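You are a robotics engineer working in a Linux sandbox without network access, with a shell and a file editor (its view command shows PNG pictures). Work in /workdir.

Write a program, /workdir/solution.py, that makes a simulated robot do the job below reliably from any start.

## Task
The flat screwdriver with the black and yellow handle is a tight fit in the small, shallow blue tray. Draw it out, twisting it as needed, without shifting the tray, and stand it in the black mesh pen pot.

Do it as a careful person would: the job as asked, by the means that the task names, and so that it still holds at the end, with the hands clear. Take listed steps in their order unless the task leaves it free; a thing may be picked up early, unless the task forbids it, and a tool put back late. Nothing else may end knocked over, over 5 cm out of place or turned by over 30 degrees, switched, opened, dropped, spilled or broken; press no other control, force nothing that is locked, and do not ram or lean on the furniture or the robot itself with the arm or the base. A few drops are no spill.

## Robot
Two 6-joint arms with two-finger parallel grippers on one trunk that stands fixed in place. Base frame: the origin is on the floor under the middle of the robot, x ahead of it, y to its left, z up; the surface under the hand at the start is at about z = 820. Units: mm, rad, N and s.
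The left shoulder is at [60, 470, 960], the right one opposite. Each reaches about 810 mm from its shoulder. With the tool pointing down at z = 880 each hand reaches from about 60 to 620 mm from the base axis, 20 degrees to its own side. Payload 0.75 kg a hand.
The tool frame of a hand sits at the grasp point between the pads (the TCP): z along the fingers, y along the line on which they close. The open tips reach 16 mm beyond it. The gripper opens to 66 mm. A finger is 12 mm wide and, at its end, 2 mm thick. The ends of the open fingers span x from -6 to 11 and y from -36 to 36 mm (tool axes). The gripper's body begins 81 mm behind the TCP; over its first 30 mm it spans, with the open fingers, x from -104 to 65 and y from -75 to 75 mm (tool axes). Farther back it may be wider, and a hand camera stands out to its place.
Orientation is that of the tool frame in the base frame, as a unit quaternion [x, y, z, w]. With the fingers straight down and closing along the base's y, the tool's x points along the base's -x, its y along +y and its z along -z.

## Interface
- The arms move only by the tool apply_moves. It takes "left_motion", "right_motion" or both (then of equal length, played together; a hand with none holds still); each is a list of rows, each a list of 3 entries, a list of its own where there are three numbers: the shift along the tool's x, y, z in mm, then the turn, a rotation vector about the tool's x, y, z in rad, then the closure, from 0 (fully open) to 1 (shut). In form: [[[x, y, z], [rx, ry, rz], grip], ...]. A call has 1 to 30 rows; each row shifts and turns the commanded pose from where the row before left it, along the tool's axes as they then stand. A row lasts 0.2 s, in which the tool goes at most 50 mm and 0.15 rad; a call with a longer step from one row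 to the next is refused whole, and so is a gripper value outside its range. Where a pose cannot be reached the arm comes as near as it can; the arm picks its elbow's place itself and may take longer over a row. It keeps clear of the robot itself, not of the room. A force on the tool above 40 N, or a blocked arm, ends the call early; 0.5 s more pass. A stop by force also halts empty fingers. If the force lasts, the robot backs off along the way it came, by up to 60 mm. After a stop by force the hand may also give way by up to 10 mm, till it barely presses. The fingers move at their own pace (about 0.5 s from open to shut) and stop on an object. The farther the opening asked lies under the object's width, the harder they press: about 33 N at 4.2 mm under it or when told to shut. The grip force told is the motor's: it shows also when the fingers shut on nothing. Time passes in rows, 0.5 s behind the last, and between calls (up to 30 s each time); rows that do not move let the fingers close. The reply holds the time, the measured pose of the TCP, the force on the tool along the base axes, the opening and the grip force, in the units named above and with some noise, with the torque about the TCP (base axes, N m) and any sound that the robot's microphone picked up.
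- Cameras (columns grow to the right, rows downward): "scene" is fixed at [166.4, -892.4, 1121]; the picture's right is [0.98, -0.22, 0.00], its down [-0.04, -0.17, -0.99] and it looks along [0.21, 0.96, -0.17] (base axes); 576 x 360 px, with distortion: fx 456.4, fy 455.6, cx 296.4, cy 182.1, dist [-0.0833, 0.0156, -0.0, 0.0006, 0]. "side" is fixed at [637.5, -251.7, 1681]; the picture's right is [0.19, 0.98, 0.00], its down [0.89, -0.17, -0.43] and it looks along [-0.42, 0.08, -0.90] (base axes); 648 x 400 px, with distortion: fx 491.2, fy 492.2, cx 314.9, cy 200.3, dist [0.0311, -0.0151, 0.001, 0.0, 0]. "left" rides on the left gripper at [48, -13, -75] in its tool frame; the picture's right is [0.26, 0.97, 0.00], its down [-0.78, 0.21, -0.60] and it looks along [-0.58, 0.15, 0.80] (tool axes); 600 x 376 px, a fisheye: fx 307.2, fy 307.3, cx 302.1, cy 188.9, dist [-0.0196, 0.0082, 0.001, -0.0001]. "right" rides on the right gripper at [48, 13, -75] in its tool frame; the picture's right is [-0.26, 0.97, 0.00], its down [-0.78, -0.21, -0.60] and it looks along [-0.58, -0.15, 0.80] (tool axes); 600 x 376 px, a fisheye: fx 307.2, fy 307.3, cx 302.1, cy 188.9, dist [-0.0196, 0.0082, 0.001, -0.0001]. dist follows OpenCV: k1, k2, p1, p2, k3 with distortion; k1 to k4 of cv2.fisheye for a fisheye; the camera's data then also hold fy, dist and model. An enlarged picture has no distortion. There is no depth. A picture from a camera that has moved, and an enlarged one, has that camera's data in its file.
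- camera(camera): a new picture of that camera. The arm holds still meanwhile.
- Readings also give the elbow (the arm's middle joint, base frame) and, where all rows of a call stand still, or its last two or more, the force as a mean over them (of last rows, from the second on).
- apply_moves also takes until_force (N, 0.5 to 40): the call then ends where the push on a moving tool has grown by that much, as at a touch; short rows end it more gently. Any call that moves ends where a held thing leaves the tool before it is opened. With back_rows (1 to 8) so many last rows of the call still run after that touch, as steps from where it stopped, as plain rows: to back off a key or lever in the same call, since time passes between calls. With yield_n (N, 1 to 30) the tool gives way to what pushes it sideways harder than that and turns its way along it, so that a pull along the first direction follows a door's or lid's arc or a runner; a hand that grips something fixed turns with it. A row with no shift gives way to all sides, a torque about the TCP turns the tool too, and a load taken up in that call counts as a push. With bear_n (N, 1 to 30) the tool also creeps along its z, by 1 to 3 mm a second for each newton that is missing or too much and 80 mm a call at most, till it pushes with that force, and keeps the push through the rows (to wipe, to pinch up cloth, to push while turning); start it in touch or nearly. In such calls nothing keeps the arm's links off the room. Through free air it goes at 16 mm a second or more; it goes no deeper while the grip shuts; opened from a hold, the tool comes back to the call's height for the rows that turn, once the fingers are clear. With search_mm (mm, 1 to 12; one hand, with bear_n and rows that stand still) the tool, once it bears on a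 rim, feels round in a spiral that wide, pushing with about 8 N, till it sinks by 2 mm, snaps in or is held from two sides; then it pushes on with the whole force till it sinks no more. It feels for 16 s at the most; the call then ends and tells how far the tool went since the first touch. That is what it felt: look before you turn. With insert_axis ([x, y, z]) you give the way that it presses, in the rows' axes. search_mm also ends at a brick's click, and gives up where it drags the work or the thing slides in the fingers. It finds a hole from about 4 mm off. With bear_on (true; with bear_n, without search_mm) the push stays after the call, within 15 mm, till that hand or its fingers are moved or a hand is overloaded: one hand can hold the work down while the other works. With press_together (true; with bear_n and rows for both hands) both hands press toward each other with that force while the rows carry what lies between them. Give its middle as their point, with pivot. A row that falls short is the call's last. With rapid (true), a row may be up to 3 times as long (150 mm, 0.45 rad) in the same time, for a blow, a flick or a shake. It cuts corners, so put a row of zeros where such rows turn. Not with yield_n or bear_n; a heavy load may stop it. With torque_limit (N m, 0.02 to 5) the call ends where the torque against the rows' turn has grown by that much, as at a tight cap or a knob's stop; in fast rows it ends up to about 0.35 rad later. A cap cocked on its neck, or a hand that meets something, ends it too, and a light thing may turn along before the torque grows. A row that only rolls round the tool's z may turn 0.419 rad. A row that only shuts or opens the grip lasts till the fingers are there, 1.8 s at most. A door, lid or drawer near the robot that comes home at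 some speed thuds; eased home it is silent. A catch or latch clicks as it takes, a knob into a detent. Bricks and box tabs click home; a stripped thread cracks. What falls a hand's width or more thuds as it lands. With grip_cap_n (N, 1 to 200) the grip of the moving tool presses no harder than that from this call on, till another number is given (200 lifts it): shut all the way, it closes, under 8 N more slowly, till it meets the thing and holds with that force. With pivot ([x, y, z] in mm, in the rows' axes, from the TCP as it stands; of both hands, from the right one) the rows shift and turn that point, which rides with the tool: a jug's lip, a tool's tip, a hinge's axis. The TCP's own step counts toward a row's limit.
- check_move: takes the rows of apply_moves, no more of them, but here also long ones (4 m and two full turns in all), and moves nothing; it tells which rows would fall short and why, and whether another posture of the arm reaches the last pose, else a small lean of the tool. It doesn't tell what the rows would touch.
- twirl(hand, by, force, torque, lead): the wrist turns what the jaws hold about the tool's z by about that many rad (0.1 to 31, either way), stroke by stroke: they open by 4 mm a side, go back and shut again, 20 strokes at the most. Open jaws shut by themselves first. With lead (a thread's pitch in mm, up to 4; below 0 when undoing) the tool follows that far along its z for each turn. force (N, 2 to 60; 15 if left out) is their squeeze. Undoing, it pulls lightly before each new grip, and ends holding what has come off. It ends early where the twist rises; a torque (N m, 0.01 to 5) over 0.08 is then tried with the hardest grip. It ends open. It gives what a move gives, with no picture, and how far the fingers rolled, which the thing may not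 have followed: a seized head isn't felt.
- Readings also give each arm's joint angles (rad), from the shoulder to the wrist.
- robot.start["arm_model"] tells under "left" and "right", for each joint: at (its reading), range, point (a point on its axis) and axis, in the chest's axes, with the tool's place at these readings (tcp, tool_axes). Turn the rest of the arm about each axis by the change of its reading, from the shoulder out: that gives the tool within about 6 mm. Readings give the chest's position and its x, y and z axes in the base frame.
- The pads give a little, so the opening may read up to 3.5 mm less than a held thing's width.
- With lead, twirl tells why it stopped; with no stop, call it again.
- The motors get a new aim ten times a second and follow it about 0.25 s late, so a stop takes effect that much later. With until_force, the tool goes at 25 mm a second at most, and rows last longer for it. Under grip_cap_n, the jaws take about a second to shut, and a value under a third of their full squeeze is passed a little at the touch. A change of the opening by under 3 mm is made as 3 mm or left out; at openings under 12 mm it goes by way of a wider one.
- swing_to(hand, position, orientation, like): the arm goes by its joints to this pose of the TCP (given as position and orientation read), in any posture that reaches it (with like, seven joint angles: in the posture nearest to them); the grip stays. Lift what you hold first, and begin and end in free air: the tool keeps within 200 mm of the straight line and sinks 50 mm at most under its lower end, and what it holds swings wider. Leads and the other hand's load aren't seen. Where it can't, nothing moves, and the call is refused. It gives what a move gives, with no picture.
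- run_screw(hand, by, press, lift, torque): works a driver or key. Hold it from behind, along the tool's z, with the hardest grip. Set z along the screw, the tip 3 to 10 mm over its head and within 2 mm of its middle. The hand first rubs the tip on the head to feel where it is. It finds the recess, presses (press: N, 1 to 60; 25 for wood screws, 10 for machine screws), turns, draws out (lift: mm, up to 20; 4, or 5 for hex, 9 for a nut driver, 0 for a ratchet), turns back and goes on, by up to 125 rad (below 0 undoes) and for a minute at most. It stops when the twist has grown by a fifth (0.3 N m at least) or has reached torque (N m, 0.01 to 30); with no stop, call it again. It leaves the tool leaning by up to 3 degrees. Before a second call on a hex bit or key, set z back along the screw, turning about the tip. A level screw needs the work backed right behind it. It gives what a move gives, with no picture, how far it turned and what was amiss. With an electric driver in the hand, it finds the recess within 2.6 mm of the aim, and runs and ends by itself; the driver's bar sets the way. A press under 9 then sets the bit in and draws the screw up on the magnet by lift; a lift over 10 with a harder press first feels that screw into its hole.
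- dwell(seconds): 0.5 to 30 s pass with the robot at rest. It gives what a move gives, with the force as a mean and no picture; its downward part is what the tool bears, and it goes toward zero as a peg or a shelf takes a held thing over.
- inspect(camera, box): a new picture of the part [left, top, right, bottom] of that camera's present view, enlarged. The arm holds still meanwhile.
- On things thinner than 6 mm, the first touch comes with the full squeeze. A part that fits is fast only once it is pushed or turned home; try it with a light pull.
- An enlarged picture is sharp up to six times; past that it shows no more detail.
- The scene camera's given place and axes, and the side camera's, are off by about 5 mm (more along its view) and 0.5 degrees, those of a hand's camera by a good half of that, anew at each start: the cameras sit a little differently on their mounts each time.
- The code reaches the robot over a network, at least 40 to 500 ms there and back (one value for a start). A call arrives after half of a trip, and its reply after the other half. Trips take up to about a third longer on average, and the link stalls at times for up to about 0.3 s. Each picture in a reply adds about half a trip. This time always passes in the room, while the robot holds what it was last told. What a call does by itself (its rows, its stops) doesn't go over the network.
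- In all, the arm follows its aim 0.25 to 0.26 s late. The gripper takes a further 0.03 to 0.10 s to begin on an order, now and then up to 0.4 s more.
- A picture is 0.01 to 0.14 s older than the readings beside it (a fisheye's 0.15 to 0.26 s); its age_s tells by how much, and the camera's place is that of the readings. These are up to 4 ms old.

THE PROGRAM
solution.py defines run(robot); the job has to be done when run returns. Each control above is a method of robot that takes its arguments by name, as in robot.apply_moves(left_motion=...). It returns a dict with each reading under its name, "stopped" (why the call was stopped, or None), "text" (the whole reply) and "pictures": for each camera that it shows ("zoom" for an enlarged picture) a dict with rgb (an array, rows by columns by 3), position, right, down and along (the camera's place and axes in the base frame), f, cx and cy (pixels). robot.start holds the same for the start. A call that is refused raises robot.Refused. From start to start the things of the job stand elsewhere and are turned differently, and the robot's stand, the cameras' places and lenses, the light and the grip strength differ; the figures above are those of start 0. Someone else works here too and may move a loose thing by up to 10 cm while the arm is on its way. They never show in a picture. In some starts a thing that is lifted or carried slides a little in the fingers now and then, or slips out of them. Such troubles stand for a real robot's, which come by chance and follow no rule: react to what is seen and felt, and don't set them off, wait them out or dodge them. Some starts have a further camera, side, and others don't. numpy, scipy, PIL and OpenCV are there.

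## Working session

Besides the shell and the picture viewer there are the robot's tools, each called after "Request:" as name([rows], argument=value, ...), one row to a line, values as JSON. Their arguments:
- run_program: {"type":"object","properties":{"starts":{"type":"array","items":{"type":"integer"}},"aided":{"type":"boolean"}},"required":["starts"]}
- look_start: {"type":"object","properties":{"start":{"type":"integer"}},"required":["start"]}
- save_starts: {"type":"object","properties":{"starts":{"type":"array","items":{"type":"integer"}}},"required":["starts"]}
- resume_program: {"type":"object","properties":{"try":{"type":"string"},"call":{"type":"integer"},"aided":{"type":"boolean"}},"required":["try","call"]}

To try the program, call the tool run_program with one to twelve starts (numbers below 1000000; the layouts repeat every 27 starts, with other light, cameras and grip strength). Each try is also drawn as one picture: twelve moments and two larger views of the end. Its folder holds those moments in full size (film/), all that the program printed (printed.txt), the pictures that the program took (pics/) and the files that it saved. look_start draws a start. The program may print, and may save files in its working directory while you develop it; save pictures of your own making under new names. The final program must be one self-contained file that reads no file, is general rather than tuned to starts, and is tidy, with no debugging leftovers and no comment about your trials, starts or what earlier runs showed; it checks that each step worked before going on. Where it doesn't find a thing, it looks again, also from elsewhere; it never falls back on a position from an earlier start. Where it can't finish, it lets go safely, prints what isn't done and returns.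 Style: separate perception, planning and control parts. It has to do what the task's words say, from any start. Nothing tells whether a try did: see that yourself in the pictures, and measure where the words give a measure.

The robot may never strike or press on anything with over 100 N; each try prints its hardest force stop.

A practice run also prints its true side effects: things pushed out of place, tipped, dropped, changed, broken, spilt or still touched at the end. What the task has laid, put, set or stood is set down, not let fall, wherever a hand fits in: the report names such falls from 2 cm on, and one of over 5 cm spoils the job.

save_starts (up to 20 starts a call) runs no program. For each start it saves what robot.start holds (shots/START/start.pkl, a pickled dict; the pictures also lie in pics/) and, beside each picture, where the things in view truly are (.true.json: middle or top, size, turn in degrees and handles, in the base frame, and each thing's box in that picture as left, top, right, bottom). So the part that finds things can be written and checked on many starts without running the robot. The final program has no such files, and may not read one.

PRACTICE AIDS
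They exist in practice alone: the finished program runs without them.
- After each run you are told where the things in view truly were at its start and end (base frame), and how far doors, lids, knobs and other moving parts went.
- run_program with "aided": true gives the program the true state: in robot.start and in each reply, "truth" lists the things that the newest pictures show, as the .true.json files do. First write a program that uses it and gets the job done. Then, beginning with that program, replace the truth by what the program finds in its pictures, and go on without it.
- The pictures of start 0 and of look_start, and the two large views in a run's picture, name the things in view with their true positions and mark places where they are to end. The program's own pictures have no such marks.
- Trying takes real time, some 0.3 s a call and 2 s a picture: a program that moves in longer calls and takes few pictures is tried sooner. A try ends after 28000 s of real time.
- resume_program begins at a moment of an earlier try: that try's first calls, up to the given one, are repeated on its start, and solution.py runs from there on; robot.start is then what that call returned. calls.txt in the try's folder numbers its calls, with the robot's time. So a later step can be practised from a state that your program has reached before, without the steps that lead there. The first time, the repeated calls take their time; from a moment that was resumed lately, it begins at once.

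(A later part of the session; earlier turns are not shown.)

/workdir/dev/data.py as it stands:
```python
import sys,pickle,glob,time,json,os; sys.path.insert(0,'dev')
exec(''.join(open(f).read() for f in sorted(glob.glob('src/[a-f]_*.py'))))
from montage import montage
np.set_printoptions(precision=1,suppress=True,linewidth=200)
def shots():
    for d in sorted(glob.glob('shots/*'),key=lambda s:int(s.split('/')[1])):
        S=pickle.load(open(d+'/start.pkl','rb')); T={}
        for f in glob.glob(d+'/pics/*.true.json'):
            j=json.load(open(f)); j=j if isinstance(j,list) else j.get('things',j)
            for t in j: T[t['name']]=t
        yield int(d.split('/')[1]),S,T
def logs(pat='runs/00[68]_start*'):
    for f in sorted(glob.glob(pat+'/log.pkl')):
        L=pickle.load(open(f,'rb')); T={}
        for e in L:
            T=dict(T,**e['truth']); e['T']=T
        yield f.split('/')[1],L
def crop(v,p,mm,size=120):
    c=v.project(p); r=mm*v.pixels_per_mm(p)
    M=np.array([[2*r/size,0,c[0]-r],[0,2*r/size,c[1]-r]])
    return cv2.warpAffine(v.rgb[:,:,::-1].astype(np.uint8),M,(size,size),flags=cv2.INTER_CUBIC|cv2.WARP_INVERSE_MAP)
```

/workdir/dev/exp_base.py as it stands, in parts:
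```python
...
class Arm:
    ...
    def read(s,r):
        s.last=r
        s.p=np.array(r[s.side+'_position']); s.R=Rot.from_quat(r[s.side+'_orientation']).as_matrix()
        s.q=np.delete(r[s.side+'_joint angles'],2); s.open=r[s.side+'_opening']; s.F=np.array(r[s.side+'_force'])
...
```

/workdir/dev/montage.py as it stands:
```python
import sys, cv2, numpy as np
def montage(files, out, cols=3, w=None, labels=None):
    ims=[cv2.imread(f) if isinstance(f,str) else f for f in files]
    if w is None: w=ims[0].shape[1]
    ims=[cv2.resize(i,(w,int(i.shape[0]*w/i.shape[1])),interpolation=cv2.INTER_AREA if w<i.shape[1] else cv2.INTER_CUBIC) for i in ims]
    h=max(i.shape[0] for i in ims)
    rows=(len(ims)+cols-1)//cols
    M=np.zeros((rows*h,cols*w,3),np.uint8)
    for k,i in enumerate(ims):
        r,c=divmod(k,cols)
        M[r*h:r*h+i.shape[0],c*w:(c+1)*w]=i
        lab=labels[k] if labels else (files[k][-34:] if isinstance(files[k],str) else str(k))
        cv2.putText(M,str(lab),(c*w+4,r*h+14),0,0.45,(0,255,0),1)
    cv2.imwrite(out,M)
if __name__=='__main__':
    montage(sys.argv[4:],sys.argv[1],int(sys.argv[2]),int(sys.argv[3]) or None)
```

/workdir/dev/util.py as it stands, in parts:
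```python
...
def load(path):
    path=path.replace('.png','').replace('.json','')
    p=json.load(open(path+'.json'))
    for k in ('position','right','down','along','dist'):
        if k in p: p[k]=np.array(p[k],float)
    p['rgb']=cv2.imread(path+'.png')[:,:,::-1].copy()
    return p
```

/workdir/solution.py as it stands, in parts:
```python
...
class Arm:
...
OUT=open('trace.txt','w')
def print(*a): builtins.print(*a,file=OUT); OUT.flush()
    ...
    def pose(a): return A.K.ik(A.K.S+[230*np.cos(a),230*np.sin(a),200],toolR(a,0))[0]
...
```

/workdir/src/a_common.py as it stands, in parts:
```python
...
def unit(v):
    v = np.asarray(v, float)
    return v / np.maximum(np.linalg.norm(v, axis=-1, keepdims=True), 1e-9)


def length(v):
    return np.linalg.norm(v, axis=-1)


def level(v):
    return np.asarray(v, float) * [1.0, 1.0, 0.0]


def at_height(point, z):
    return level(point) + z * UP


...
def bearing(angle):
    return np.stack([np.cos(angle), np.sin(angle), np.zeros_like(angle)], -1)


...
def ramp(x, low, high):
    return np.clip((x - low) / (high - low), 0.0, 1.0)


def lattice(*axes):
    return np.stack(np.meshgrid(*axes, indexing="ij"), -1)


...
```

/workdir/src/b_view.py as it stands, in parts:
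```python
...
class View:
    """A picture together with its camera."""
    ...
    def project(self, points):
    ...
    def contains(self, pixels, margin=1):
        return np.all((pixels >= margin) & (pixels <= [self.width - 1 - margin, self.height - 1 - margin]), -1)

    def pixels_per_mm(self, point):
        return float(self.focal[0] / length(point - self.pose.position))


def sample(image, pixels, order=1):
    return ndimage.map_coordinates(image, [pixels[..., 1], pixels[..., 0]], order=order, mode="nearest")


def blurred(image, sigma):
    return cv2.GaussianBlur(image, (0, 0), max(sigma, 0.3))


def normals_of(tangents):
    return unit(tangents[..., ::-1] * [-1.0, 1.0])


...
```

```bash
cd /workdir && cat > src/d_pot.py <<'E'
def circle(radius, height, count):
    return radius * bearing(np.linspace(0.0, 2 * np.pi, count, endpoint=False)) + height * UP


def edge_directions(view, sigma):
    """The direction of the nearest edge or line at each pixel, as cosine and sine of twice its normal's angle."""
    smooth = blurred(view.shade, 0.5 * sigma)
    dy, dx = np.gradient(smooth * sigma)
    energy = blurred(dx * dx + dy * dy, sigma) + 0.03**2
    grey = 1.0 - 0.7 * view.vivid
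    return blurred(dx * dx - dy * dy, sigma) / energy * grey, blurred(2 * dx * dy, sigma) / energy * grey


def ring_support(view, directions, feet, height):
    """How well the picture's edges follow a ring of the pot, for each place of its foot."""
    pixels = view.project(feet[..., None, :] + circle(POT_RING_RADIUS, height, 24))
    nx, ny = np.moveaxis(normals_of(np.roll(pixels, -1, -2) - np.roll(pixels, 1, -2)), -1, 0)
    agreement = sample(directions[0], pixels, 0) * (nx * nx - ny * ny) + sample(directions[1], pixels, 0) * 2 * nx * ny
    return (np.maximum(agreement, -0.3) * view.contains(pixels)).mean(-1)


def speckle(view, scale):
    """The density of small dark colourless specks, such as the pot's mesh shows."""
    size = 2 * int(max(2.0, 5.0 * scale)) + 1
    kernel = cv2.getStructuringElement(cv2.MORPH_ELLIPSE, (size, size))
    depth = cv2.morphologyEx(blurred(view.shade, 0.7), cv2.MORPH_BLACKHAT, kernel)
    return blurred(ramp(depth, 0.08, 0.25) * (1.0 - view.vivid), 4.0 * scale)


def pot_evidence(view, feet):
    """How much the picture looks like the pot standing at each point of a lattice on the table."""
    scale = view.pixels_per_mm(feet.reshape(-1, 3).mean(0) + POT_HEIGHT / 2 * UP)
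    directions = edge_directions(view, max(1.0, 1.6 * scale))
    bottom, top = (ring_support(view, directions, feet, height) for height in POT_RING_HEIGHTS)
    rings = np.sqrt(np.maximum(top, 0.0) * np.maximum(ndimage.maximum_filter(bottom, 3), 0.0))
    wall = view.project(feet[..., None, :] + np.concatenate([circle(POT_RING_RADIUS, z, 8) for z in (30.0, 68.0)]))
    mesh = (sample(speckle(view, scale), wall, 0) * view.contains(wall)).mean(-1)
    return rings * (0.4 + 0.6 * ramp(mesh, 0.05, 0.3))


def table_lattice(x_range, y_range, step=4.0):
    return lattice(np.arange(*x_range, step), np.arange(*y_range, step), [TABLE_Z])[:, :, 0]


E
cat > dev/t.py <<'E'
exec(open('dev/data.py').read())
F=table_lattice(*WORK_AREA); OUT=[]
for n,S,T in shots():
    p=np.array(T['pen pot']['centre']); line=f'{n:4d}'; near=length(level(F-p))<40; far=length(level(F-p))>70; M={}
    for c,pic in sorted(S['pictures'].items()):
        v=View(pic,c); t0=time.time(); E=pot_evidence(v,F); M[c]=E
        k=np.unravel_index((E*near).argmax(),E.shape); j=np.unravel_index((E*far).argmax(),E.shape)
        line+=f' |{c} {E[k]:.2f} d{length(level(F[k]-p)):3.0f} / {E[j]:.2f}'
        OUT.append((E[j],n,c,crop(v,F[j]+[0,0,50],100)))
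    print(line,round(time.time()-t0,1),flush=True)
OUT.sort(key=lambda o:-o[0]); montage([o[3] for o in OUT[:32]],'dev/m1.png',16,120,[f'{o[1]}{o[2]} {o[0]:.2f}' for o in OUT])
E
time python3 dev/t.py
```

```text
   0 |left 0.44 d 16 / 0.38 |right 0.45 d 29 / 0.30 |scene 0.52 d 24 / 0.40 |side 0.77 d  4 / 0.19 0.9
   1 |left 0.76 d  1 / 0.34 |right 0.68 d 28 / 0.31 |scene 0.71 d 40 / 0.26 |side 0.54 d 10 / 0.24 0.8
   2 |left 0.72 d 20 / 0.29 |right 0.00 d842 / 0.07 |scene 0.78 d  8 / 0.34 |side 0.64 d  6 / 0.25 0.9
   4 |left 0.74 d 11 / 0.46 |right 0.00 d649 / 0.10 |scene 0.30 d 26 / 0.19 |side 0.34 d  5 / 0.39 0.8
   5 |left 0.63 d  9 / 0.26 |right 0.00 d836 / 0.47 |scene 0.84 d  3 / 0.38 |side 0.63 d  5 / 0.37 0.8
   6 |left 0.48 d 28 / 0.18 |right 0.80 d  6 / 0.33 |scene 0.84 d  2 / 0.33 |side 0.72 d  6 / 0.38 0.8
   7 |left 0.78 d 13 / 0.37 |right 0.00 d649 / 0.08 |scene 0.67 d 14 / 0.25 |side 0.67 d  4 / 0.22 0.8
   9 |left 0.41 d  9 / 0.22 |right 0.05 d 15 / 0.22 |scene 0.75 d 23 / 0.30 |side 0.78 d  1 / 0.30 0.9
  10 |left 0.36 d 15 / 0.35 |right 0.63 d 20 / 0.36 |scene 0.79 d  4 / 0.40 |side 0.64 d  4 / 0.29 0.8
  11 |left 0.83 d 18 / 0.36 |right 0.00 d857 / 0.07 |scene 0.80 d  5 / 0.34 |side 0.61 d  7 / 0.27 0.9
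  12 |left 0.80 d 15 / 0.46 |right 0.11 d 15 / 0.37 |scene 0.73 d 21 / 0.26 |side 0.51 d  3 / 0.24 0.8
  13 |left 0.76 d  3 / 0.37 |right 0.20 d 28 / 0.39 |scene 0.83 d  5 / 0.36 |side 0.70 d  8 / 0.24 0.8
  14 |left 0.87 d 15 / 0.31 |right 0.05 d 35 / 0.43 |scene 0.77 d 15 / 0.23 |side 0.67 d  6 / 0.21 0.8
  15 |left 0.52 d  5 / 0.44 |right 0.75 d 25 / 0.35 |scene 0.59 d 11 / 0.26 |side 0.60 d  9 / 0.33 0.8
  16 |left 0.24 d  9 / 0.30 |right 0.00 d595 / 0.41 |scene 0.76 d 11 / 0.27 |side 0.67 d  5 / 0.31 0.8
  17 |left 0.82 d  4 / 0.33 |right 0.06 d 21 / 0.29 |scene 0.76 d 26 / 0.30 |side 0.85 d  4 / 0.30 0.8
  19 |left 0.50 d 31 / 0.29 |right 0.41 d  9 / 0.33 |scene 0.80 d 11 / 0.35 |side 0.67 d  5 / 0.32 0.7
  21 |left 0.68 d  5 / 0.37 |right 0.00 d729 / 0.08 |scene 0.66 d 14 / 0.33 |side 0.56 d 11 / 0.32 0.9
  22 |left 0.80 d 28 / 0.26 |right 0.13 d  8 / 0.40 |scene 0.65 d 22 / 0.20 |side 0.76 d  9 / 0.33 0.8
  23 |left 0.82 d  3 / 0.41 |right 0.29 d 15 / 0.39 |scene 0.80 d  7 / 0.29 |side 0.61 d  4 / 0.37 0.9
  24 |left 0.85 d  6 / 0.33 |right 0.17 d 23 / 0.34 |scene 0.72 d  9 / 0.29 |side 0.63 d  3 / 0.26 0.8
  25 |left 0.88 d  7 / 0.44 |right 0.66 d 12 / 0.43 |scene 0.62 d  2 / 0.19 |side 0.50 d  8 / 0.39 0.9
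  26 |left 0.74 d  9 / 0.42 |right 0.75 d 19 / 0.36 |scene 0.75 d 20 / 0.21 |side 0.77 d  7 / 0.23 0.9
 100 |left 0.66 d 34 / 0.36 |right 0.05 d 40 / 0.22 |scene 0.82 d 17 / 0.18 |side 0.81 d  1 / 0.40 0.8
 101 |left 0.80 d  4 / 0.41 |right 0.09 d 25 / 0.46 |scene 0.71 d 19 / 0.43 |side 0.67 d  4 / 0.32 0.9
 102 |left 0.75 d  7 / 0.31 |right 0.00 d729 / 0.41 |scene 0.50 d 15 / 0.30 |side 0.59 d  1 / 0.37 0.8
 103 |left 0.85 d 16 / 0.33 |right 0.00 d752 / 0.09 |scene 0.74 d 29 / 0.27 |side 0.75 d  5 / 0.28 0.8
 104 |left 0.87 d  8 / 0.39 |right 0.83 d 11 / 0.34 |scene 0.70 d 21 / 0.25 |side 0.54 d  8 / 0.32 0.9
 105 |left 0.79 d  3 / 0.34 |right 0.03 d 40 / 0.42 |scene 0.72 d  8 / 0.31 |side 0.55 d  3 / 0.43 0.9
 106 |left 0.85 d 10 / 0.49 |right 0.50 d 16 / 0.42 |scene 0.75 d 25 / 0.26 |side 0.52 d  4 / 0.29 0.8
 107 |left 0.72 d  3 / 0.43 |right 0.67 d 10 / 0.39 |scene 0.78 d  5 / 0.35 |side 0.63 d  6 / 0.30 0.9
 108 |left 0.47 d 13 / 0.41 |right 0.16 d 32 / 0.14 |scene 0.57 d 18 / 0.24 |side 0.55 d 11 / 0.21 0.9
 109 |left 0.72 d  5 / 0.21 |right 0.03 d 25 / 0.33 |scene 0.70 d 34 / 0.25 |side 0.79 d  3 / 0.26 0.8
 112 |left 0.86 d 15 / 0.32 |right 0.61 d 35 / 0.32 |scene 0.61 d 17 / 0.22 |side 0.43 d  2 / 0.39 0.9
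 113 |left 0.62 d  5 / 0.29 |right 0.00 d836 / 0.10 |scene 0.71 d  9 / 0.37 |side 0.60 d  1 / 0.24 0.9
 114 |left 0.77 d 20 / 0.25 |right 0.83 d  6 / 0.33 |scene 0.83 d  4 / 0.20 |side 0.75 d  2 / 0.24 0.6
 115 |left 0.78 d  8 / 0.36 |right 0.69 d 13 / 0.33 |scene 0.73 d  6 / 0.21 |side 0.67 d  0 / 0.23 0.7
 117 |left 0.74 d 10 / 0.26 |right 0.07 d 10 / 0.24 |scene 0.74 d  1 / 0.25 |side 0.78 d  9 / 0.21 1.0
 118 |left 0.16 d 22 / 0.31 |right 0.32 d 15 / 0.34 |scene 0.61 d 11 / 0.35 |side 0.82 d  4 / 0.33 1.1
 119 |left 0.81 d 24 / 0.34 |right 0.00 d857 / 0.10 |scene 0.84 d  7 / 0.25 |side 0.66 d  7 / 0.21 1.0
 120 |left 0.80 d 16 / 0.41 |right 0.07 d 40 / 0.31 |scene 0.82 d 18 / 0.25 |side 0.74 d  9 / 0.20 0.8
 121 |left 0.73 d  5 / 0.42 |right 0.24 d 28 / 0.29 |scene 0.79 d  8 / 0.33 |side 0.65 d  5 / 0.25 0.8
real	2m20.890s
user	2m9.441s
sys	0m11.025s
```

View /workdir/dev/m1.png

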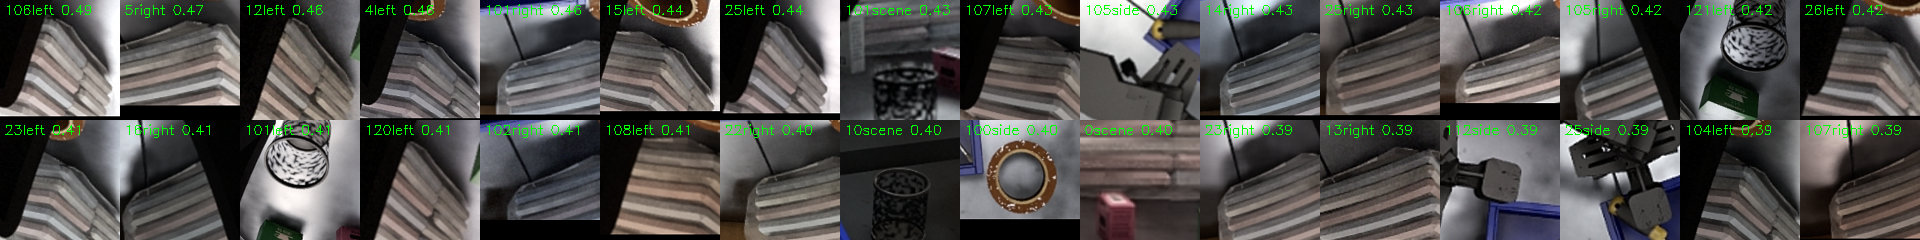

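```bash
cd /workdir && python3 - <<'E'
s=open('src/d_pot.py').read()
s=s.replace('''    mesh = (sample(speckle(view, scale), wall, 0) * view.contains(wall)).mean(-1)
    return rings * (0.4 + 0.6 * ramp(mesh, 0.05, 0.3))
''','''    mesh = (sample(speckle(view, scale), wall, 0) * view.contains(wall)).mean(-1)
    stripes = np.hypot(*(sample(blurred(part, 3.0 * scale), wall, 0).mean(-1) for part in directions))
    return rings * (0.4 + 0.6 * ramp(mesh, 0.05, 0.3)) * ramp(stripes, 0.9, 0.5)
''')
s+='''def find_pot(views):
    """The foot of the pot as several pictures agree on it, or None."""
    feet = table_lattice(*WORK_AREA)
    surplus = [np.maximum(pot_evidence(view, feet) - 0.3, 0.0) for view in views]
    votes = sum(ndimage.maximum_filter(part, 15) for part in surplus)
    if votes.max() < 0.3:
        return None
    agreed = ndimage.maximum_filter(votes > 0.9 * votes.max(), 15) & (length(feet - feet.reshape(-1, 3)[votes.argmax()]) < 70)
    peaks = [(part * agreed).ravel() for part in surplus]
    return np.average([feet.reshape(-1, 3)[peak.argmax()] for peak in peaks], 0, [peak.max() for peak in peaks])


def fit_pot(view, guess, reach):
    """Finds the pot from above within reach of a guess of its foot. Gives the foot and the evidence for it."""
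    feet = table_lattice((guess[0] - reach, guess[0] + reach), (guess[1] - reach, guess[1] + reach), 3.0)
    feet = at_height(feet, guess[2])
    evidence = pot_evidence(view, feet)
    foot = feet.reshape(-1, 3)[evidence.argmax()]
    sight = unit(foot + POT_HEIGHT * UP - view.pose.position)
    moves = np.array([[1.0, 0.0, 0.0], [0.0, 1.0, 0.0], 2.5 * sight])
    shade = blurred(view.shade, 0.7 * view.pixels_per_mm(foot + POT_HEIGHT * UP))
    rims = np.array([circle(POT_RING_RADIUS + offset, POT_RING_HEIGHTS[1], 48) for offset in (-4.5, 0.0, 4.5)])
    for step, count in ((1.3, 8), (0.4, 3)):
        trials = foot + step * lattice(*[np.arange(-count, count + 1)] * 3).reshape(-1, 3) @ moves
        pixels = view.project(trials[:, None, None] + rims)
        inner, ring, outer = np.moveaxis(sample(shade, pixels), 1, 0)
        contrast = np.tanh(2.0 * (outer - ring)) + 0.7 * np.tanh(2.0 * (inner - ring))
        darkness = (contrast * view.contains(pixels[:, 2])).mean(1) - 0.05 * ((trials[:, 2] - guess[2]) / 15.0) ** 2
        foot = trials[darkness.argmax()]
    return foot, float(evidence.max())


'''
open('src/d_pot.py','w').write(s)
E
cat > dev/t2.py <<'E'
exec(open('dev/data.py').read())
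ims=[];lab=[]
for n,L in logs():
    k=0
    for i,e in enumerate(L):
        if e['tag'] in('pot','end') and e['cam']!='scene':
            k+=1
            if n.startswith('006') and k%3!=1: continue
            v=View(e['pic'],e['cam']); p=at_height(e['T']['pen pot']['centre'],820); t0=time.time()
            f,q=fit_pot(v,p,130)
            F=table_lattice((p[0]-130,p[0]+130),(p[1]-130,p[1]+130),3.); E=pot_evidence(v,F); q2=(E*(length(level(F-f))>35)).max()
            print(n,e['tag'],f-p,round(q,2),round(q2,2),round(time.time()-t0,1))
            im=v.rgb[:,:,::-1].astype(np.uint8).copy()
            for z in POT_RING_HEIGHTS:
                for u in v.project(f+circle(38.2,z,24)): cv2.circle(im,tuple(u.round().astype(int)),1,(0,255,0) if z>9 else (0,0,255),-1)
            c=v.project(f+[0,0,70]).astype(int); x0=np.clip(c[0]-100,0,400); y0=np.clip(c[1]-100,0,176)
            ims.append(im[y0:y0+200,x0:x0+200]); lab.append(f'{n[4:]} {q:.2f}')
montage(ims,'dev/m1.png',10,196,lab)
E
(python3 dev/t.py > dev/t.out &) ; python3 dev/t2.py; sleep 100; awk '{print}' dev/t.out | cut -c1-110 | python3 -c "
import sys,re,numpy as np
A=np.array([[float(x) for m in re.findall(r' ([\d.]+) d *\d+ / ([\d.]+)',l+' ') for x in m] for l in open('/workdir/dev/t.out')]); print(len(A)); print(np.sort(A,0)[[0,2,5,20,-3,-1]])"; python3 dev/t2.py >/dev/null
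```

```text
006_start10 pot [-2.9 -4.1  6.6] 0.76 0.28 0.7
006_start10 pot [-2.9 -2.4  1. ] 0.78 0.18 0.6
006_start10 pot [-4.6 -3.3  3.1] 0.67 0.25 0.6
006_start10 end [-7.5 -2.4  1.7] 0.74 0.28 0.6
006_start9 pot [-3.7 11.5 16.9] 0.55 0.18 0.6
006_start9 pot [-1.9  9.4 10.7] 0.69 0.25 0.6
006_start9 pot [-2.8  7.1 11.5] 0.66 0.26 0.6
006_start9 end [-7.5  5.8 19.1] 0.51 0.45 0.6
008_start0 pot [11.4 -7.2 10.5] 0.69 0.29 0.4
008_start0 pot [12.3 -3.4  2.2] 0.73 0.27 0.4
008_start0 pot [ 7.3 -1.8  8.5] 0.68 0.22 0.4
008_start0 pot [3.7 2.7 4.3] 0.64 0.27 0.4
008_start0 end [-1.2  5.2  9.9] 0.63 0.3 0.5
008_start1 pot [ 24.1 -24.   16.8] 0.57 0.21 0.6
008_start1 pot [ 25.8 -22.3   7.5] 0.77 0.23 0.4
008_start1 pot [ 25.3 -14.6   6.1] 0.75 0.2 0.5
008_start1 pot [ 23.5 -11.    9.7] 0.69 0.26 0.6
008_start1 end [33.9  3.7 -4.5] 0.49 0.22 0.6
008_start12 pot [ 3.1 20.3  7.6] 0.84 0.23 0.6
008_start12 pot [ 6.9 20.6  8.5] 0.81 0.23 0.6
008_start12 pot [12.7 19.2  8.2] 0.76 0.25 0.6
008_start12 pot [14.3 19.1 10.8] 0.7 0.25 0.6
008_start12 end [12.4 23.6 10.9] 0.54 0.32 0.6
008_start14 pot [-1.6  5.4  1. ] 0.68 0.2 0.5
008_start14 pot [-6.8  6.2  6.3] 0.84 0.19 0.6
008_start14 pot [-6.   6.   0.9] 0.71 0.19 0.7
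008_start14 pot [-4.3  6.4 -2. ] 0.53 0.22 0.6
008_start14 end [-5.9  6.6 -7. ] 0.46 0.21 0.6
008_start16 pot [-7.5 -0.8  6.4] 0.73 0.19 0.5
008_start16 pot [-10.6  -2.3   6.3] 0.81 0.17 0.6
008_start16 pot [-11.5  -2.   -0.9] 0.76 0.17 0.6
008_start16 pot [-11.6  -2.4  -1.8] 0.68 0.21 0.7
008_start16 end [-15.6  -2.6  -0.7] 0.5 0.4 0.5
008_start17 pot [-2.5 -1.   9.3] 0.6 0.17 0.4
008_start17 pot [-2.7  0.6  9.4] 0.77 0.24 0.4
008_start17 pot [-2.6  2.   7. ] 0.79 0.24 0.5
008_start17 pot [-1.8  3.1  5.9] 0.78 0.33 0.5
008_start17 end [-2.6  4.3  4.8] 0.57 0.25 0.4
008_start2 pot [ 5.7 -0.8 12.7] 0.65 0.19 0.4
008_start2 pot [ 3.1 -0.6 16.9] 0.72 0.24 0.4
008_start2 pot [ 1.6 -5.9 15.8] 0.69 0.18 0.4
008_start2 pot [-0.4 -8.4 15.4] 0.68 0.27 0.4
008_start2 end [ -2.4 -13.8  21. ] 0.54 0.43 0.4
008_start21 pot [-0.7  1.8 15.7] 0.55 0.21 0.5
008_start21 pot [ 2.5 -3.6  2.2] 0.73 0.19 0.5
008_start21 pot [-8.5  0.7 23. ] 0.71 0.18 0.4
008_start21 pot [-8.7 -1.6 15.1] 0.6 0.18 0.4
008_start21 end [-7.  -6.  12.1] 0.65 0.3 0.4
008_start5 pot [-2.4  4.1  3.2] 0.67 0.21 0.6
008_start5 pot [-5.8  1.9 10.5] 0.81 0.19 0.6
008_start5 pot [-5.9  1.4  7.2] 0.74 0.16 0.6
008_start5 pot [-6.3  1.4  4. ] 0.69 0.22 0.7
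008_start5 end [ 65.8 -10.4   5. ] 0.3 0.27 0.6
008_start7 pot [-12.4   0.5   2.2] 0.57 0.2 0.7
008_start7 pot [-16.   -1.2   2.2] 0.79 0.18 0.6
008_start7 pot [-15.2   2.9   0. ] 0.74 0.19 0.6
008_start7 pot [-13.7   5.   -3. ] 0.46 0.33 0.7
008_start7 end [-16.9   6.   -5.9] 0.57 0.23 0.7
41
[[0.16 0.18 0.   0.07 0.3  0.18 0.34 0.19]
 [0.36 0.22 0.   0.08 0.52 0.19 0.5  0.21]
 [0.47 0.26 0.   0.1  0.61 0.21 0.54 0.21]
 [0.76 0.33 0.11 0.31 0.74 0.27 0.66 0.29]
 [0.87 0.41 0.8  0.4  0.84 0.38 0.81 0.39]
 [0.88 0.46 0.83 0.45 0.84 0.43 0.85 0.43]]
```

View /workdir/dev/m1.png

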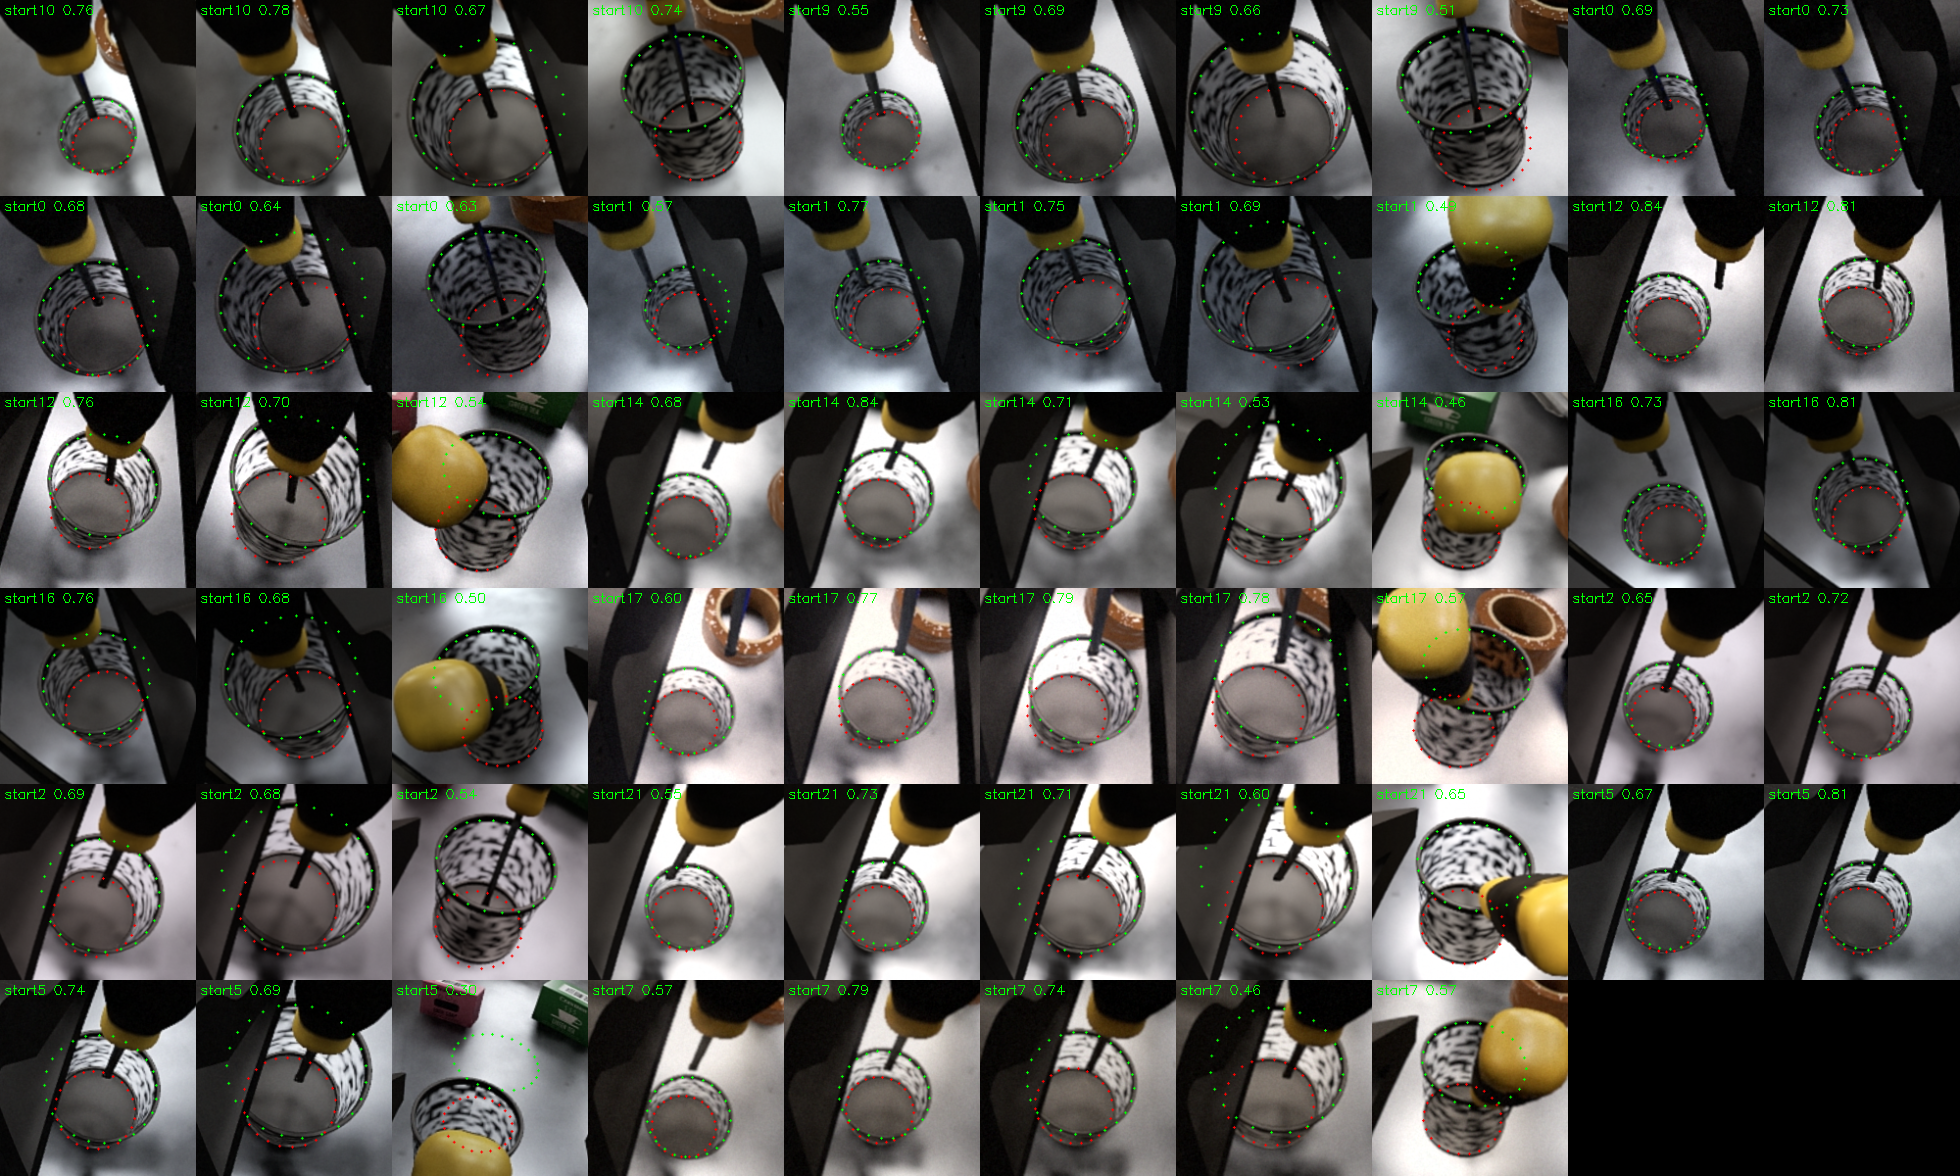

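```bash
cd /workdir && cut -c1-230 runs/008_start12/trace.txt | grep -v "^{" | grep -v ^tip | sed -e 's/ open / o/' -e 's/stop None//' | sed -n 5,40p; cut -c1-230 runs/008_start2/trace.txt | grep -v "^{" | grep -v ^tip | sed -e 's/ open / o/' -e 's/stop None//' | sed -n 7,20p; python3 - <<'E'
import pickle
S=pickle.load(open('/workdir/shots/1/start.pkl','rb')); print([k for k in S]); print(S['chest position'] if 'chest position' in S else None)
import glob,numpy as np
print({tuple(np.round(pickle.load(open(f,'rb')).get('chest position',[0]))) for f in glob.glob('/workdir/shots/*/start.pkl')})
E
```

```text
left t 7.4 cmd [ 227.7  312.6 1160. ] err [-0.5  0.4 -0. ] q [ 43.1 -21.4  92.2   0.2 109.2  -0.1] dq [-0.11, -0.16, 0.12, 0.17, 0.01, -0.11] F [ 3.9 -3.2  2.7] o66.1 
left t 9.2 cmd [ 288.9  447.  1160. ] err [ 1.1 -1.3 -0.7] q [  5.4 -21.   92.    0.7 109.2  -0.2] dq [-0.34, 0.24, -0.06, 0.69, 0.01, -0.17] F [ 9.7 -0.9  8.6] o66.1 
right t 11.0 cmd [ 341.4 -288.1 1014. ] err [-0.8  0.1  8.4] q [ 32.4 -14.2 114.1   1.1  64.3  -3.1] dq [-0.11, -0.96, -0.45, 0.36, 0.55, -0.34] F [0.4 1.  6.8] o52.9 
right t 12.3 cmd [ 366.  -270.9  949. ] err [2.2 0.6 9.7] q [ 32.4  -4.7 116.8   1.2  52.1  -3.2] dq [-0.35, -0.8, -0.93, 0.45, 0.93, -0.54] F [2.  0.6 7.9] o52.9 
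right t 13.3 cmd [ 388.9 -254.9  912. ] err [-3.1 -3.1  4.6] q [ 32.6   3.2 116.1   1.3  45.9  -3.2] dq [-0.31, -1.01, 0.34, 0.55, 0.84, -0.65] F [-11.4  -8.2   0.5] o52.9 
right t 14.8 cmd [ 398.8 -248.   884. ] err [-2.1 -2.6  2.3] q [ 32.6   8.4 115.9   1.4  41.   -3.3] dq [-0.38, -0.65, 0.49, 0.57, 0.5, -0.76] F [-11.   -7.4   1.2] o52.9 
right t 16.2 cmd [ 398.8 -248.   884. ] err [-1.6 -1.2  2.4] q [ 32.8   8.5 115.6   1.2  40.9  -3. ] dq [-0.21, -0.59, 0.2, 0.4, 0.39, -0.42] F [-10.1  -6.9  -0.3] o31.3 
right t 18.4 cmd [ 398.8 -248.  1004. ] err [ -0.8  -0.  -11.3] q [ 32.9   1.4 102.4   0.9  62.9  -2.4] dq [-0.1, 1.28, 0.37, 0.33, 0.01, -0.19] F [ -0.2   1.  -10.2] o31.3 
right t 20.9 cmd [320. -20. 970.] err [ 1.4 -1.7  3.4] q [ 66.6  27.2  70.1 -18.6  75.1  69.9] dq [-0.35, -0.41, -0.05, 0.39, 0.15, -0.83] F [ -8.1 -19.5  -5.3] o31.3 
right t 23.5 cmd [320. -20. 870.] err [1.9 1.4 7.3] q [ 66.8  32.9  79.6 -21.3  60.8  76.4] dq [-0.12, -0.38, -0.82, -0.01, 0.79, -0.28] F [1.9 5.2 4.8] o31.3 
right t 24.7 cmd [320. -20. 850.] err [2.  1.3 6.8] q [ 66.8  34.6  80.9 -22.   58.1  77.7] dq [-0.12, -0.35, -0.67, -0.05, 0.76, -0.19] F [1.3 3.1 5.3] o31.3 
right t 25.5 cmd [320. -20. 840.] err [2.4 2.3 6.9] q [ 66.8  35.6  81.2 -22.3  56.8  78.2] dq [-0.12, -0.29, -0.86, 0.0, 0.73, -0.3] F [2.2 4.7 5. ] o31.3 
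right t 26.4 cmd [320. -20. 835.] err [2.3 1.7 8. ] q [ 66.9  35.9  81.5 -22.5  56.2  78.6] dq [-0.01, -0.41, -0.79, -0.05, 0.79, -0.22] F [2.8 5.7 7.7] o31.3 
right t 27.2 cmd [320. -20. 830.] err [ 2.8  2.3 12. ] q [ 66.9  36.   81.5 -22.8  56.   78.6] dq [-0.01, -0.83, -0.99, -0.15, 1.18, -0.53] F [ 0.8  0.  10.1] o31.3 
right t 28.8 cmd [320. -20. 830.] err [3.2 2.1 9.3] q [ 66.8  36.3  81.6 -22.9  55.8  78.7] dq [-0.12, -0.49, -0.88, -0.27, 1.01, -0.42] F [-1.  -2.2 10.9] o51.3 
right t 30.4 cmd [320. -20. 970.] err [  1.5  -1.3 -18. ] q [ 66.8  29.5  70.5 -19.4  74.7  70.8] dq [-0.12, 1.88, 0.35, -0.41, -0.25, 0.09] F [-1.  -2.9 -8.7] o52.4 
right t 33.2 cmd [ 150.6 -258.6 1160. ] err [1.  4.  1.7] q [ 67.3 -20.8  91.3  -0.4 108.9   0.5] dq [0.52, 0.47, -0.8, -0.4, -0.27, 0.52] F [ 2.7 10.   9.2] o52.4 
right t 35.2 cmd [ 279.7 -402.  1160. ] err [ 1.6 -0.3  0.4] q [ 16.6 -21.   91.8   0.5 109.2  -0.7] dq [-0.57, 0.24, -0.29, 0.52, 0.01, -0.69] F [9.  3.  8.9] o52.4 
left t 40.2 cmd [263. -17. 969.] err [-1.4  1.4  3. ] q [ 74.7  31.2  63.9 -19.8  80.5  77.1] dq [0.17, -0.05, -0.33, -0.24, 0.91, -0.16] F [-4.8 17.7 -2.2] o52.9 
left t 41.4 cmd [293. -17. 904.] err [-1.2 -2.3  8.9] q [ 71.5  35.4  68.  -20.1  70.6  77.3] dq [0.19, -0.45, -0.9, 0.09, 0.8, -0.16] F [ 0.3 -3.1  4.9] o52.9 
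left t 42.5 cmd [321. -17. 867.] err [-3.  -0.9  6.3] q [ 68.8  39.7  68.1 -20.4  66.   76.3] dq [0.4, -0.57, -0.19, 0.1, 0.76, 0.25] F [-2.3  6.1  2.5] o52.9 
left t 43.9 cmd [333. -17. 839.] err [-1.5 -0.9  4.2] q [ 67.4  43.1  68.  -20.8  62.6  76.1] dq [0.17, -0.29, -0.21, 0.12, 0.6, 0.02] F [-5.   9.5  3.8] o52.9 
left t 45.3 cmd [333. -17. 839.] err [-0.5 -0.9  3.7] q [ 67.3  43.1  67.9 -20.8  62.5  76.1] dq [0.12, -0.29, -0.33, 0.12, 0.48, 0.02] F [-8.  17.1  3.8] o33.5 
left t 47.6 cmd [333. -17. 959.] err [  0.    1.  -21.3] q [ 67.2  39.3  56.1 -18.7  79.5  69.6] dq [0.0, 2.14, 0.14, 0.03, 0.1, 0.15] F [-0.7 -0.1 -8.2] o33.5 
left t 54.2 cmd [ 503.  185. 1132.] err [  2.2  -3.4 -10.5] q [ 45.4   3.5  98.6 -71.1  37.3 -98. ] dq [0.08, 1.33, -0.22, 0.21, 0.11, 0.3] F [  9.4 -11.8  -1.9] o33.3 
left t 55.8 cmd [ 500.4  217.1 1102. ] err [ 1.3 -2.6 -9.2] q [ 41.9   0.3 108.2 -79.4  32.4 -89. ] dq [0.07, 1.1, -0.19, 0.75, 0.09, -0.4] F [  9.8 -11.1  -0.1] o33.3 
left t 57.9 cmd [ 504.7  216.2 1042. ] err [-1.6 -0.3  8.6] q [ 41.6   3.4 114.1 -97.2  31.6 -68.4] dq [0.14, -0.95, -0.34, 1.14, -0.17, -1.02] F [ 0.  -1.4  5.6] o33.3 
left t 59.5 cmd [508.9 219.1 995. ] err [-0.8 -2.2  5.7] q [  40.8    8.9  117.7 -111.7   33.1  -51.7] dq [0.15, -0.65, -0.29, 0.56, -0.35, -0.32] F [ 1.9 -1.1  4.6] o33.3 
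left t 60.7 cmd [508.9 219.1 980. ] err [ 0.7 -2.2 15.8] q [  40.8   10.   118.4 -116.    34.6  -46.6] dq [0.15, -1.35, -0.54, 0.03, -0.0, 0.24] F [ 2.2 -1.  10.8] o33.1 
left t 62.3 cmd [508.9 219.1 980. ] err [-0.5 -1.1  6.4] q [  40.8   10.7  118.9 -116.3   34.7  -46.2] dq [0.15, -0.66, -0.03, -0.26, 0.11, 0.64] F [ 1.7 -2.1  5.8] o66.1 
left t 64.8 cmd [ 425.1  230.5 1010.8] err [ 1.2 -2.1 -3.7] q [  50.1   -2.5  130.8 -103.9   40.6  -54.3] dq [-0.03, 0.8, -0.3, -0.1, -0.06, 0.45] F [ 9.4 -7.7 -4.3] o66.1 
right t 16.1 cmd [ 441.4 -188.1 1014. ] err [-2.8 -2.2 -2.9] q [37.1 12.9 83.7 -1.7 69.6  2. ] dq [0.48, 0.13, 0.26, -1.26, 0.82, 0.25] F [-15.  -10.5  -6.5] o53.0 
right t 18.0 cmd [ 466.  -170.9  949. ] err [ 1.3 -1.7 -0.8] q [36.7 21.3 83.5 -1.7 60.9  2.1] dq [0.19, 0.42, -0.5, -1.26, 0.78, 0.41] F [-6.3 -3.6  1.6] o53.0 
right t 19.5 cmd [ 488.9 -154.9  912. ] err [-2.6 -4.  -5.1] q [36.6 28.4 80.  -1.7 57.8  2.1] dq [0.17, 0.12, 0.65, -1.27, 0.45, 0.48] F [-15.8 -11.2  -0.8] o53.0 
right t 21.5 cmd [ 498.8 -148.   884. ] err [-2.4 -3.5 -5.2] q [36.6 32.7 78.3 -1.7 55.2  2.2] dq [0.2, 0.26, 0.45, -1.27, 0.49, 0.56] F [-17.  -11.6   0.6] o53.0 
right t 23.5 cmd [ 498.8 -148.   884. ] err [-1.  -2.9 -4.8] q [36.6 32.8 78.2 -1.7 54.7  2.2] dq [0.2, 0.32, 0.34, -1.27, 0.04, 0.56] F [-7.7 -5.1  2.1] o30.9 
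right t 26.2 cmd [ 498.8 -148.  1004. ] err [  0.5  -2.5 -30.3] q [36.6 30.5 63.2 -1.5 74.8  1.7] dq [0.2, 2.69, 0.87, -1.11, -0.06, 0.26] F [-1.  -1.  -9.9] o30.9 
right t 28.9 cmd [400.  30. 970.] err [  1.8  -5.4 -10.6] q [ 61.3  53.1  26.3 -18.   92.1  58.7] dq [-0.18, -0.45, 2.86, -0.48, -0.92, -0.29] F [-16.6 -30.1  -7.7] o30.9 
right t 32.2 cmd [400.  30. 870.] err [  2.9  -3.3 -10.5] q [ 61.3  53.   45.8 -18.9  73.5  65.3] dq [-0.18, 1.44, -0.73, -0.58, 0.58, -0.2] F [ 6.5 11.9  4.2] o30.9 
right t 33.8 cmd [400.  30. 850.] err [ 3.  -2.2 -4.5] q [ 61.3  53.5  47.6 -19.2  70.8  66.2] dq [-0.18, 0.9, -0.75, -0.56, 0.64, -0.31] F [3.4 6.9 4.3] o30.9 
right t 35.3 cmd [400.  30. 840.] err [ 3.1 -2.9 -2.5] q [ 61.4  53.8  48.6 -19.7  69.5  66.7] dq [-0.06, 0.57, -0.52, -0.92, 0.62, -0.26] F [ 4.2 10.4  9.8] o30.9 
right t 36.8 cmd [400.  30. 835.] err [ 3.2 -2.8  2.4] q [ 61.4  53.8  48.6 -19.8  69.4  66.7] dq [-0.06, 0.23, -0.85, -0.95, 1.13, -0.49] F [ 3.  11.4 14.3] o30.9 
right t 38.1 cmd [400.  30. 830.] err [ 3.2 -2.7  7.4] q [ 61.5  53.8  48.7 -20.   69.3  66.9] dq [-0.01, -0.11, -1.04, -1.03, 1.69, -0.49] F [ 3.4 12.1 19.8] o30.9 
right t 40.9 cmd [400.  30. 830.] err [ 2.9 -2.4  7.6] q [ 61.5  53.7  48.8 -20.1  69.2  66.9] dq [-0.01, -0.23, -0.93, -1.15, 1.58, -0.49] F [ 9.8 20.5  3.5] o53.4 
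right t 42.7 cmd [400.  30. 970.] err [ 2.5 -1.7 -8.2] q [ 61.5  55.   22.4 -18.4  93.7  58.8] dq [-0.01, 1.44, -1.03, -0.88, 0.68, -0.23] F [-13.6 -26.2  -5.2] o53.0 
['stopped', 'text', 't', 'left_position', 'left_orientation', 'left_force', 'left_ft_torque', 'left_opening', 'left_grasp_force', 'left_joint angles', 'left_elbow', 'right_position', 'right_orientation', 'right_force', 'right_ft_torque', 'right_opening', 'right_grasp_force', 'right_joint angles', 'right_elbow', 'chest position', 'chest axes', 'pictures', 'arm_model']
[0.1, 0.1, 960.1]
{(np.float64(-0.0), np.float64(0.0), np.float64(960.0))}
```

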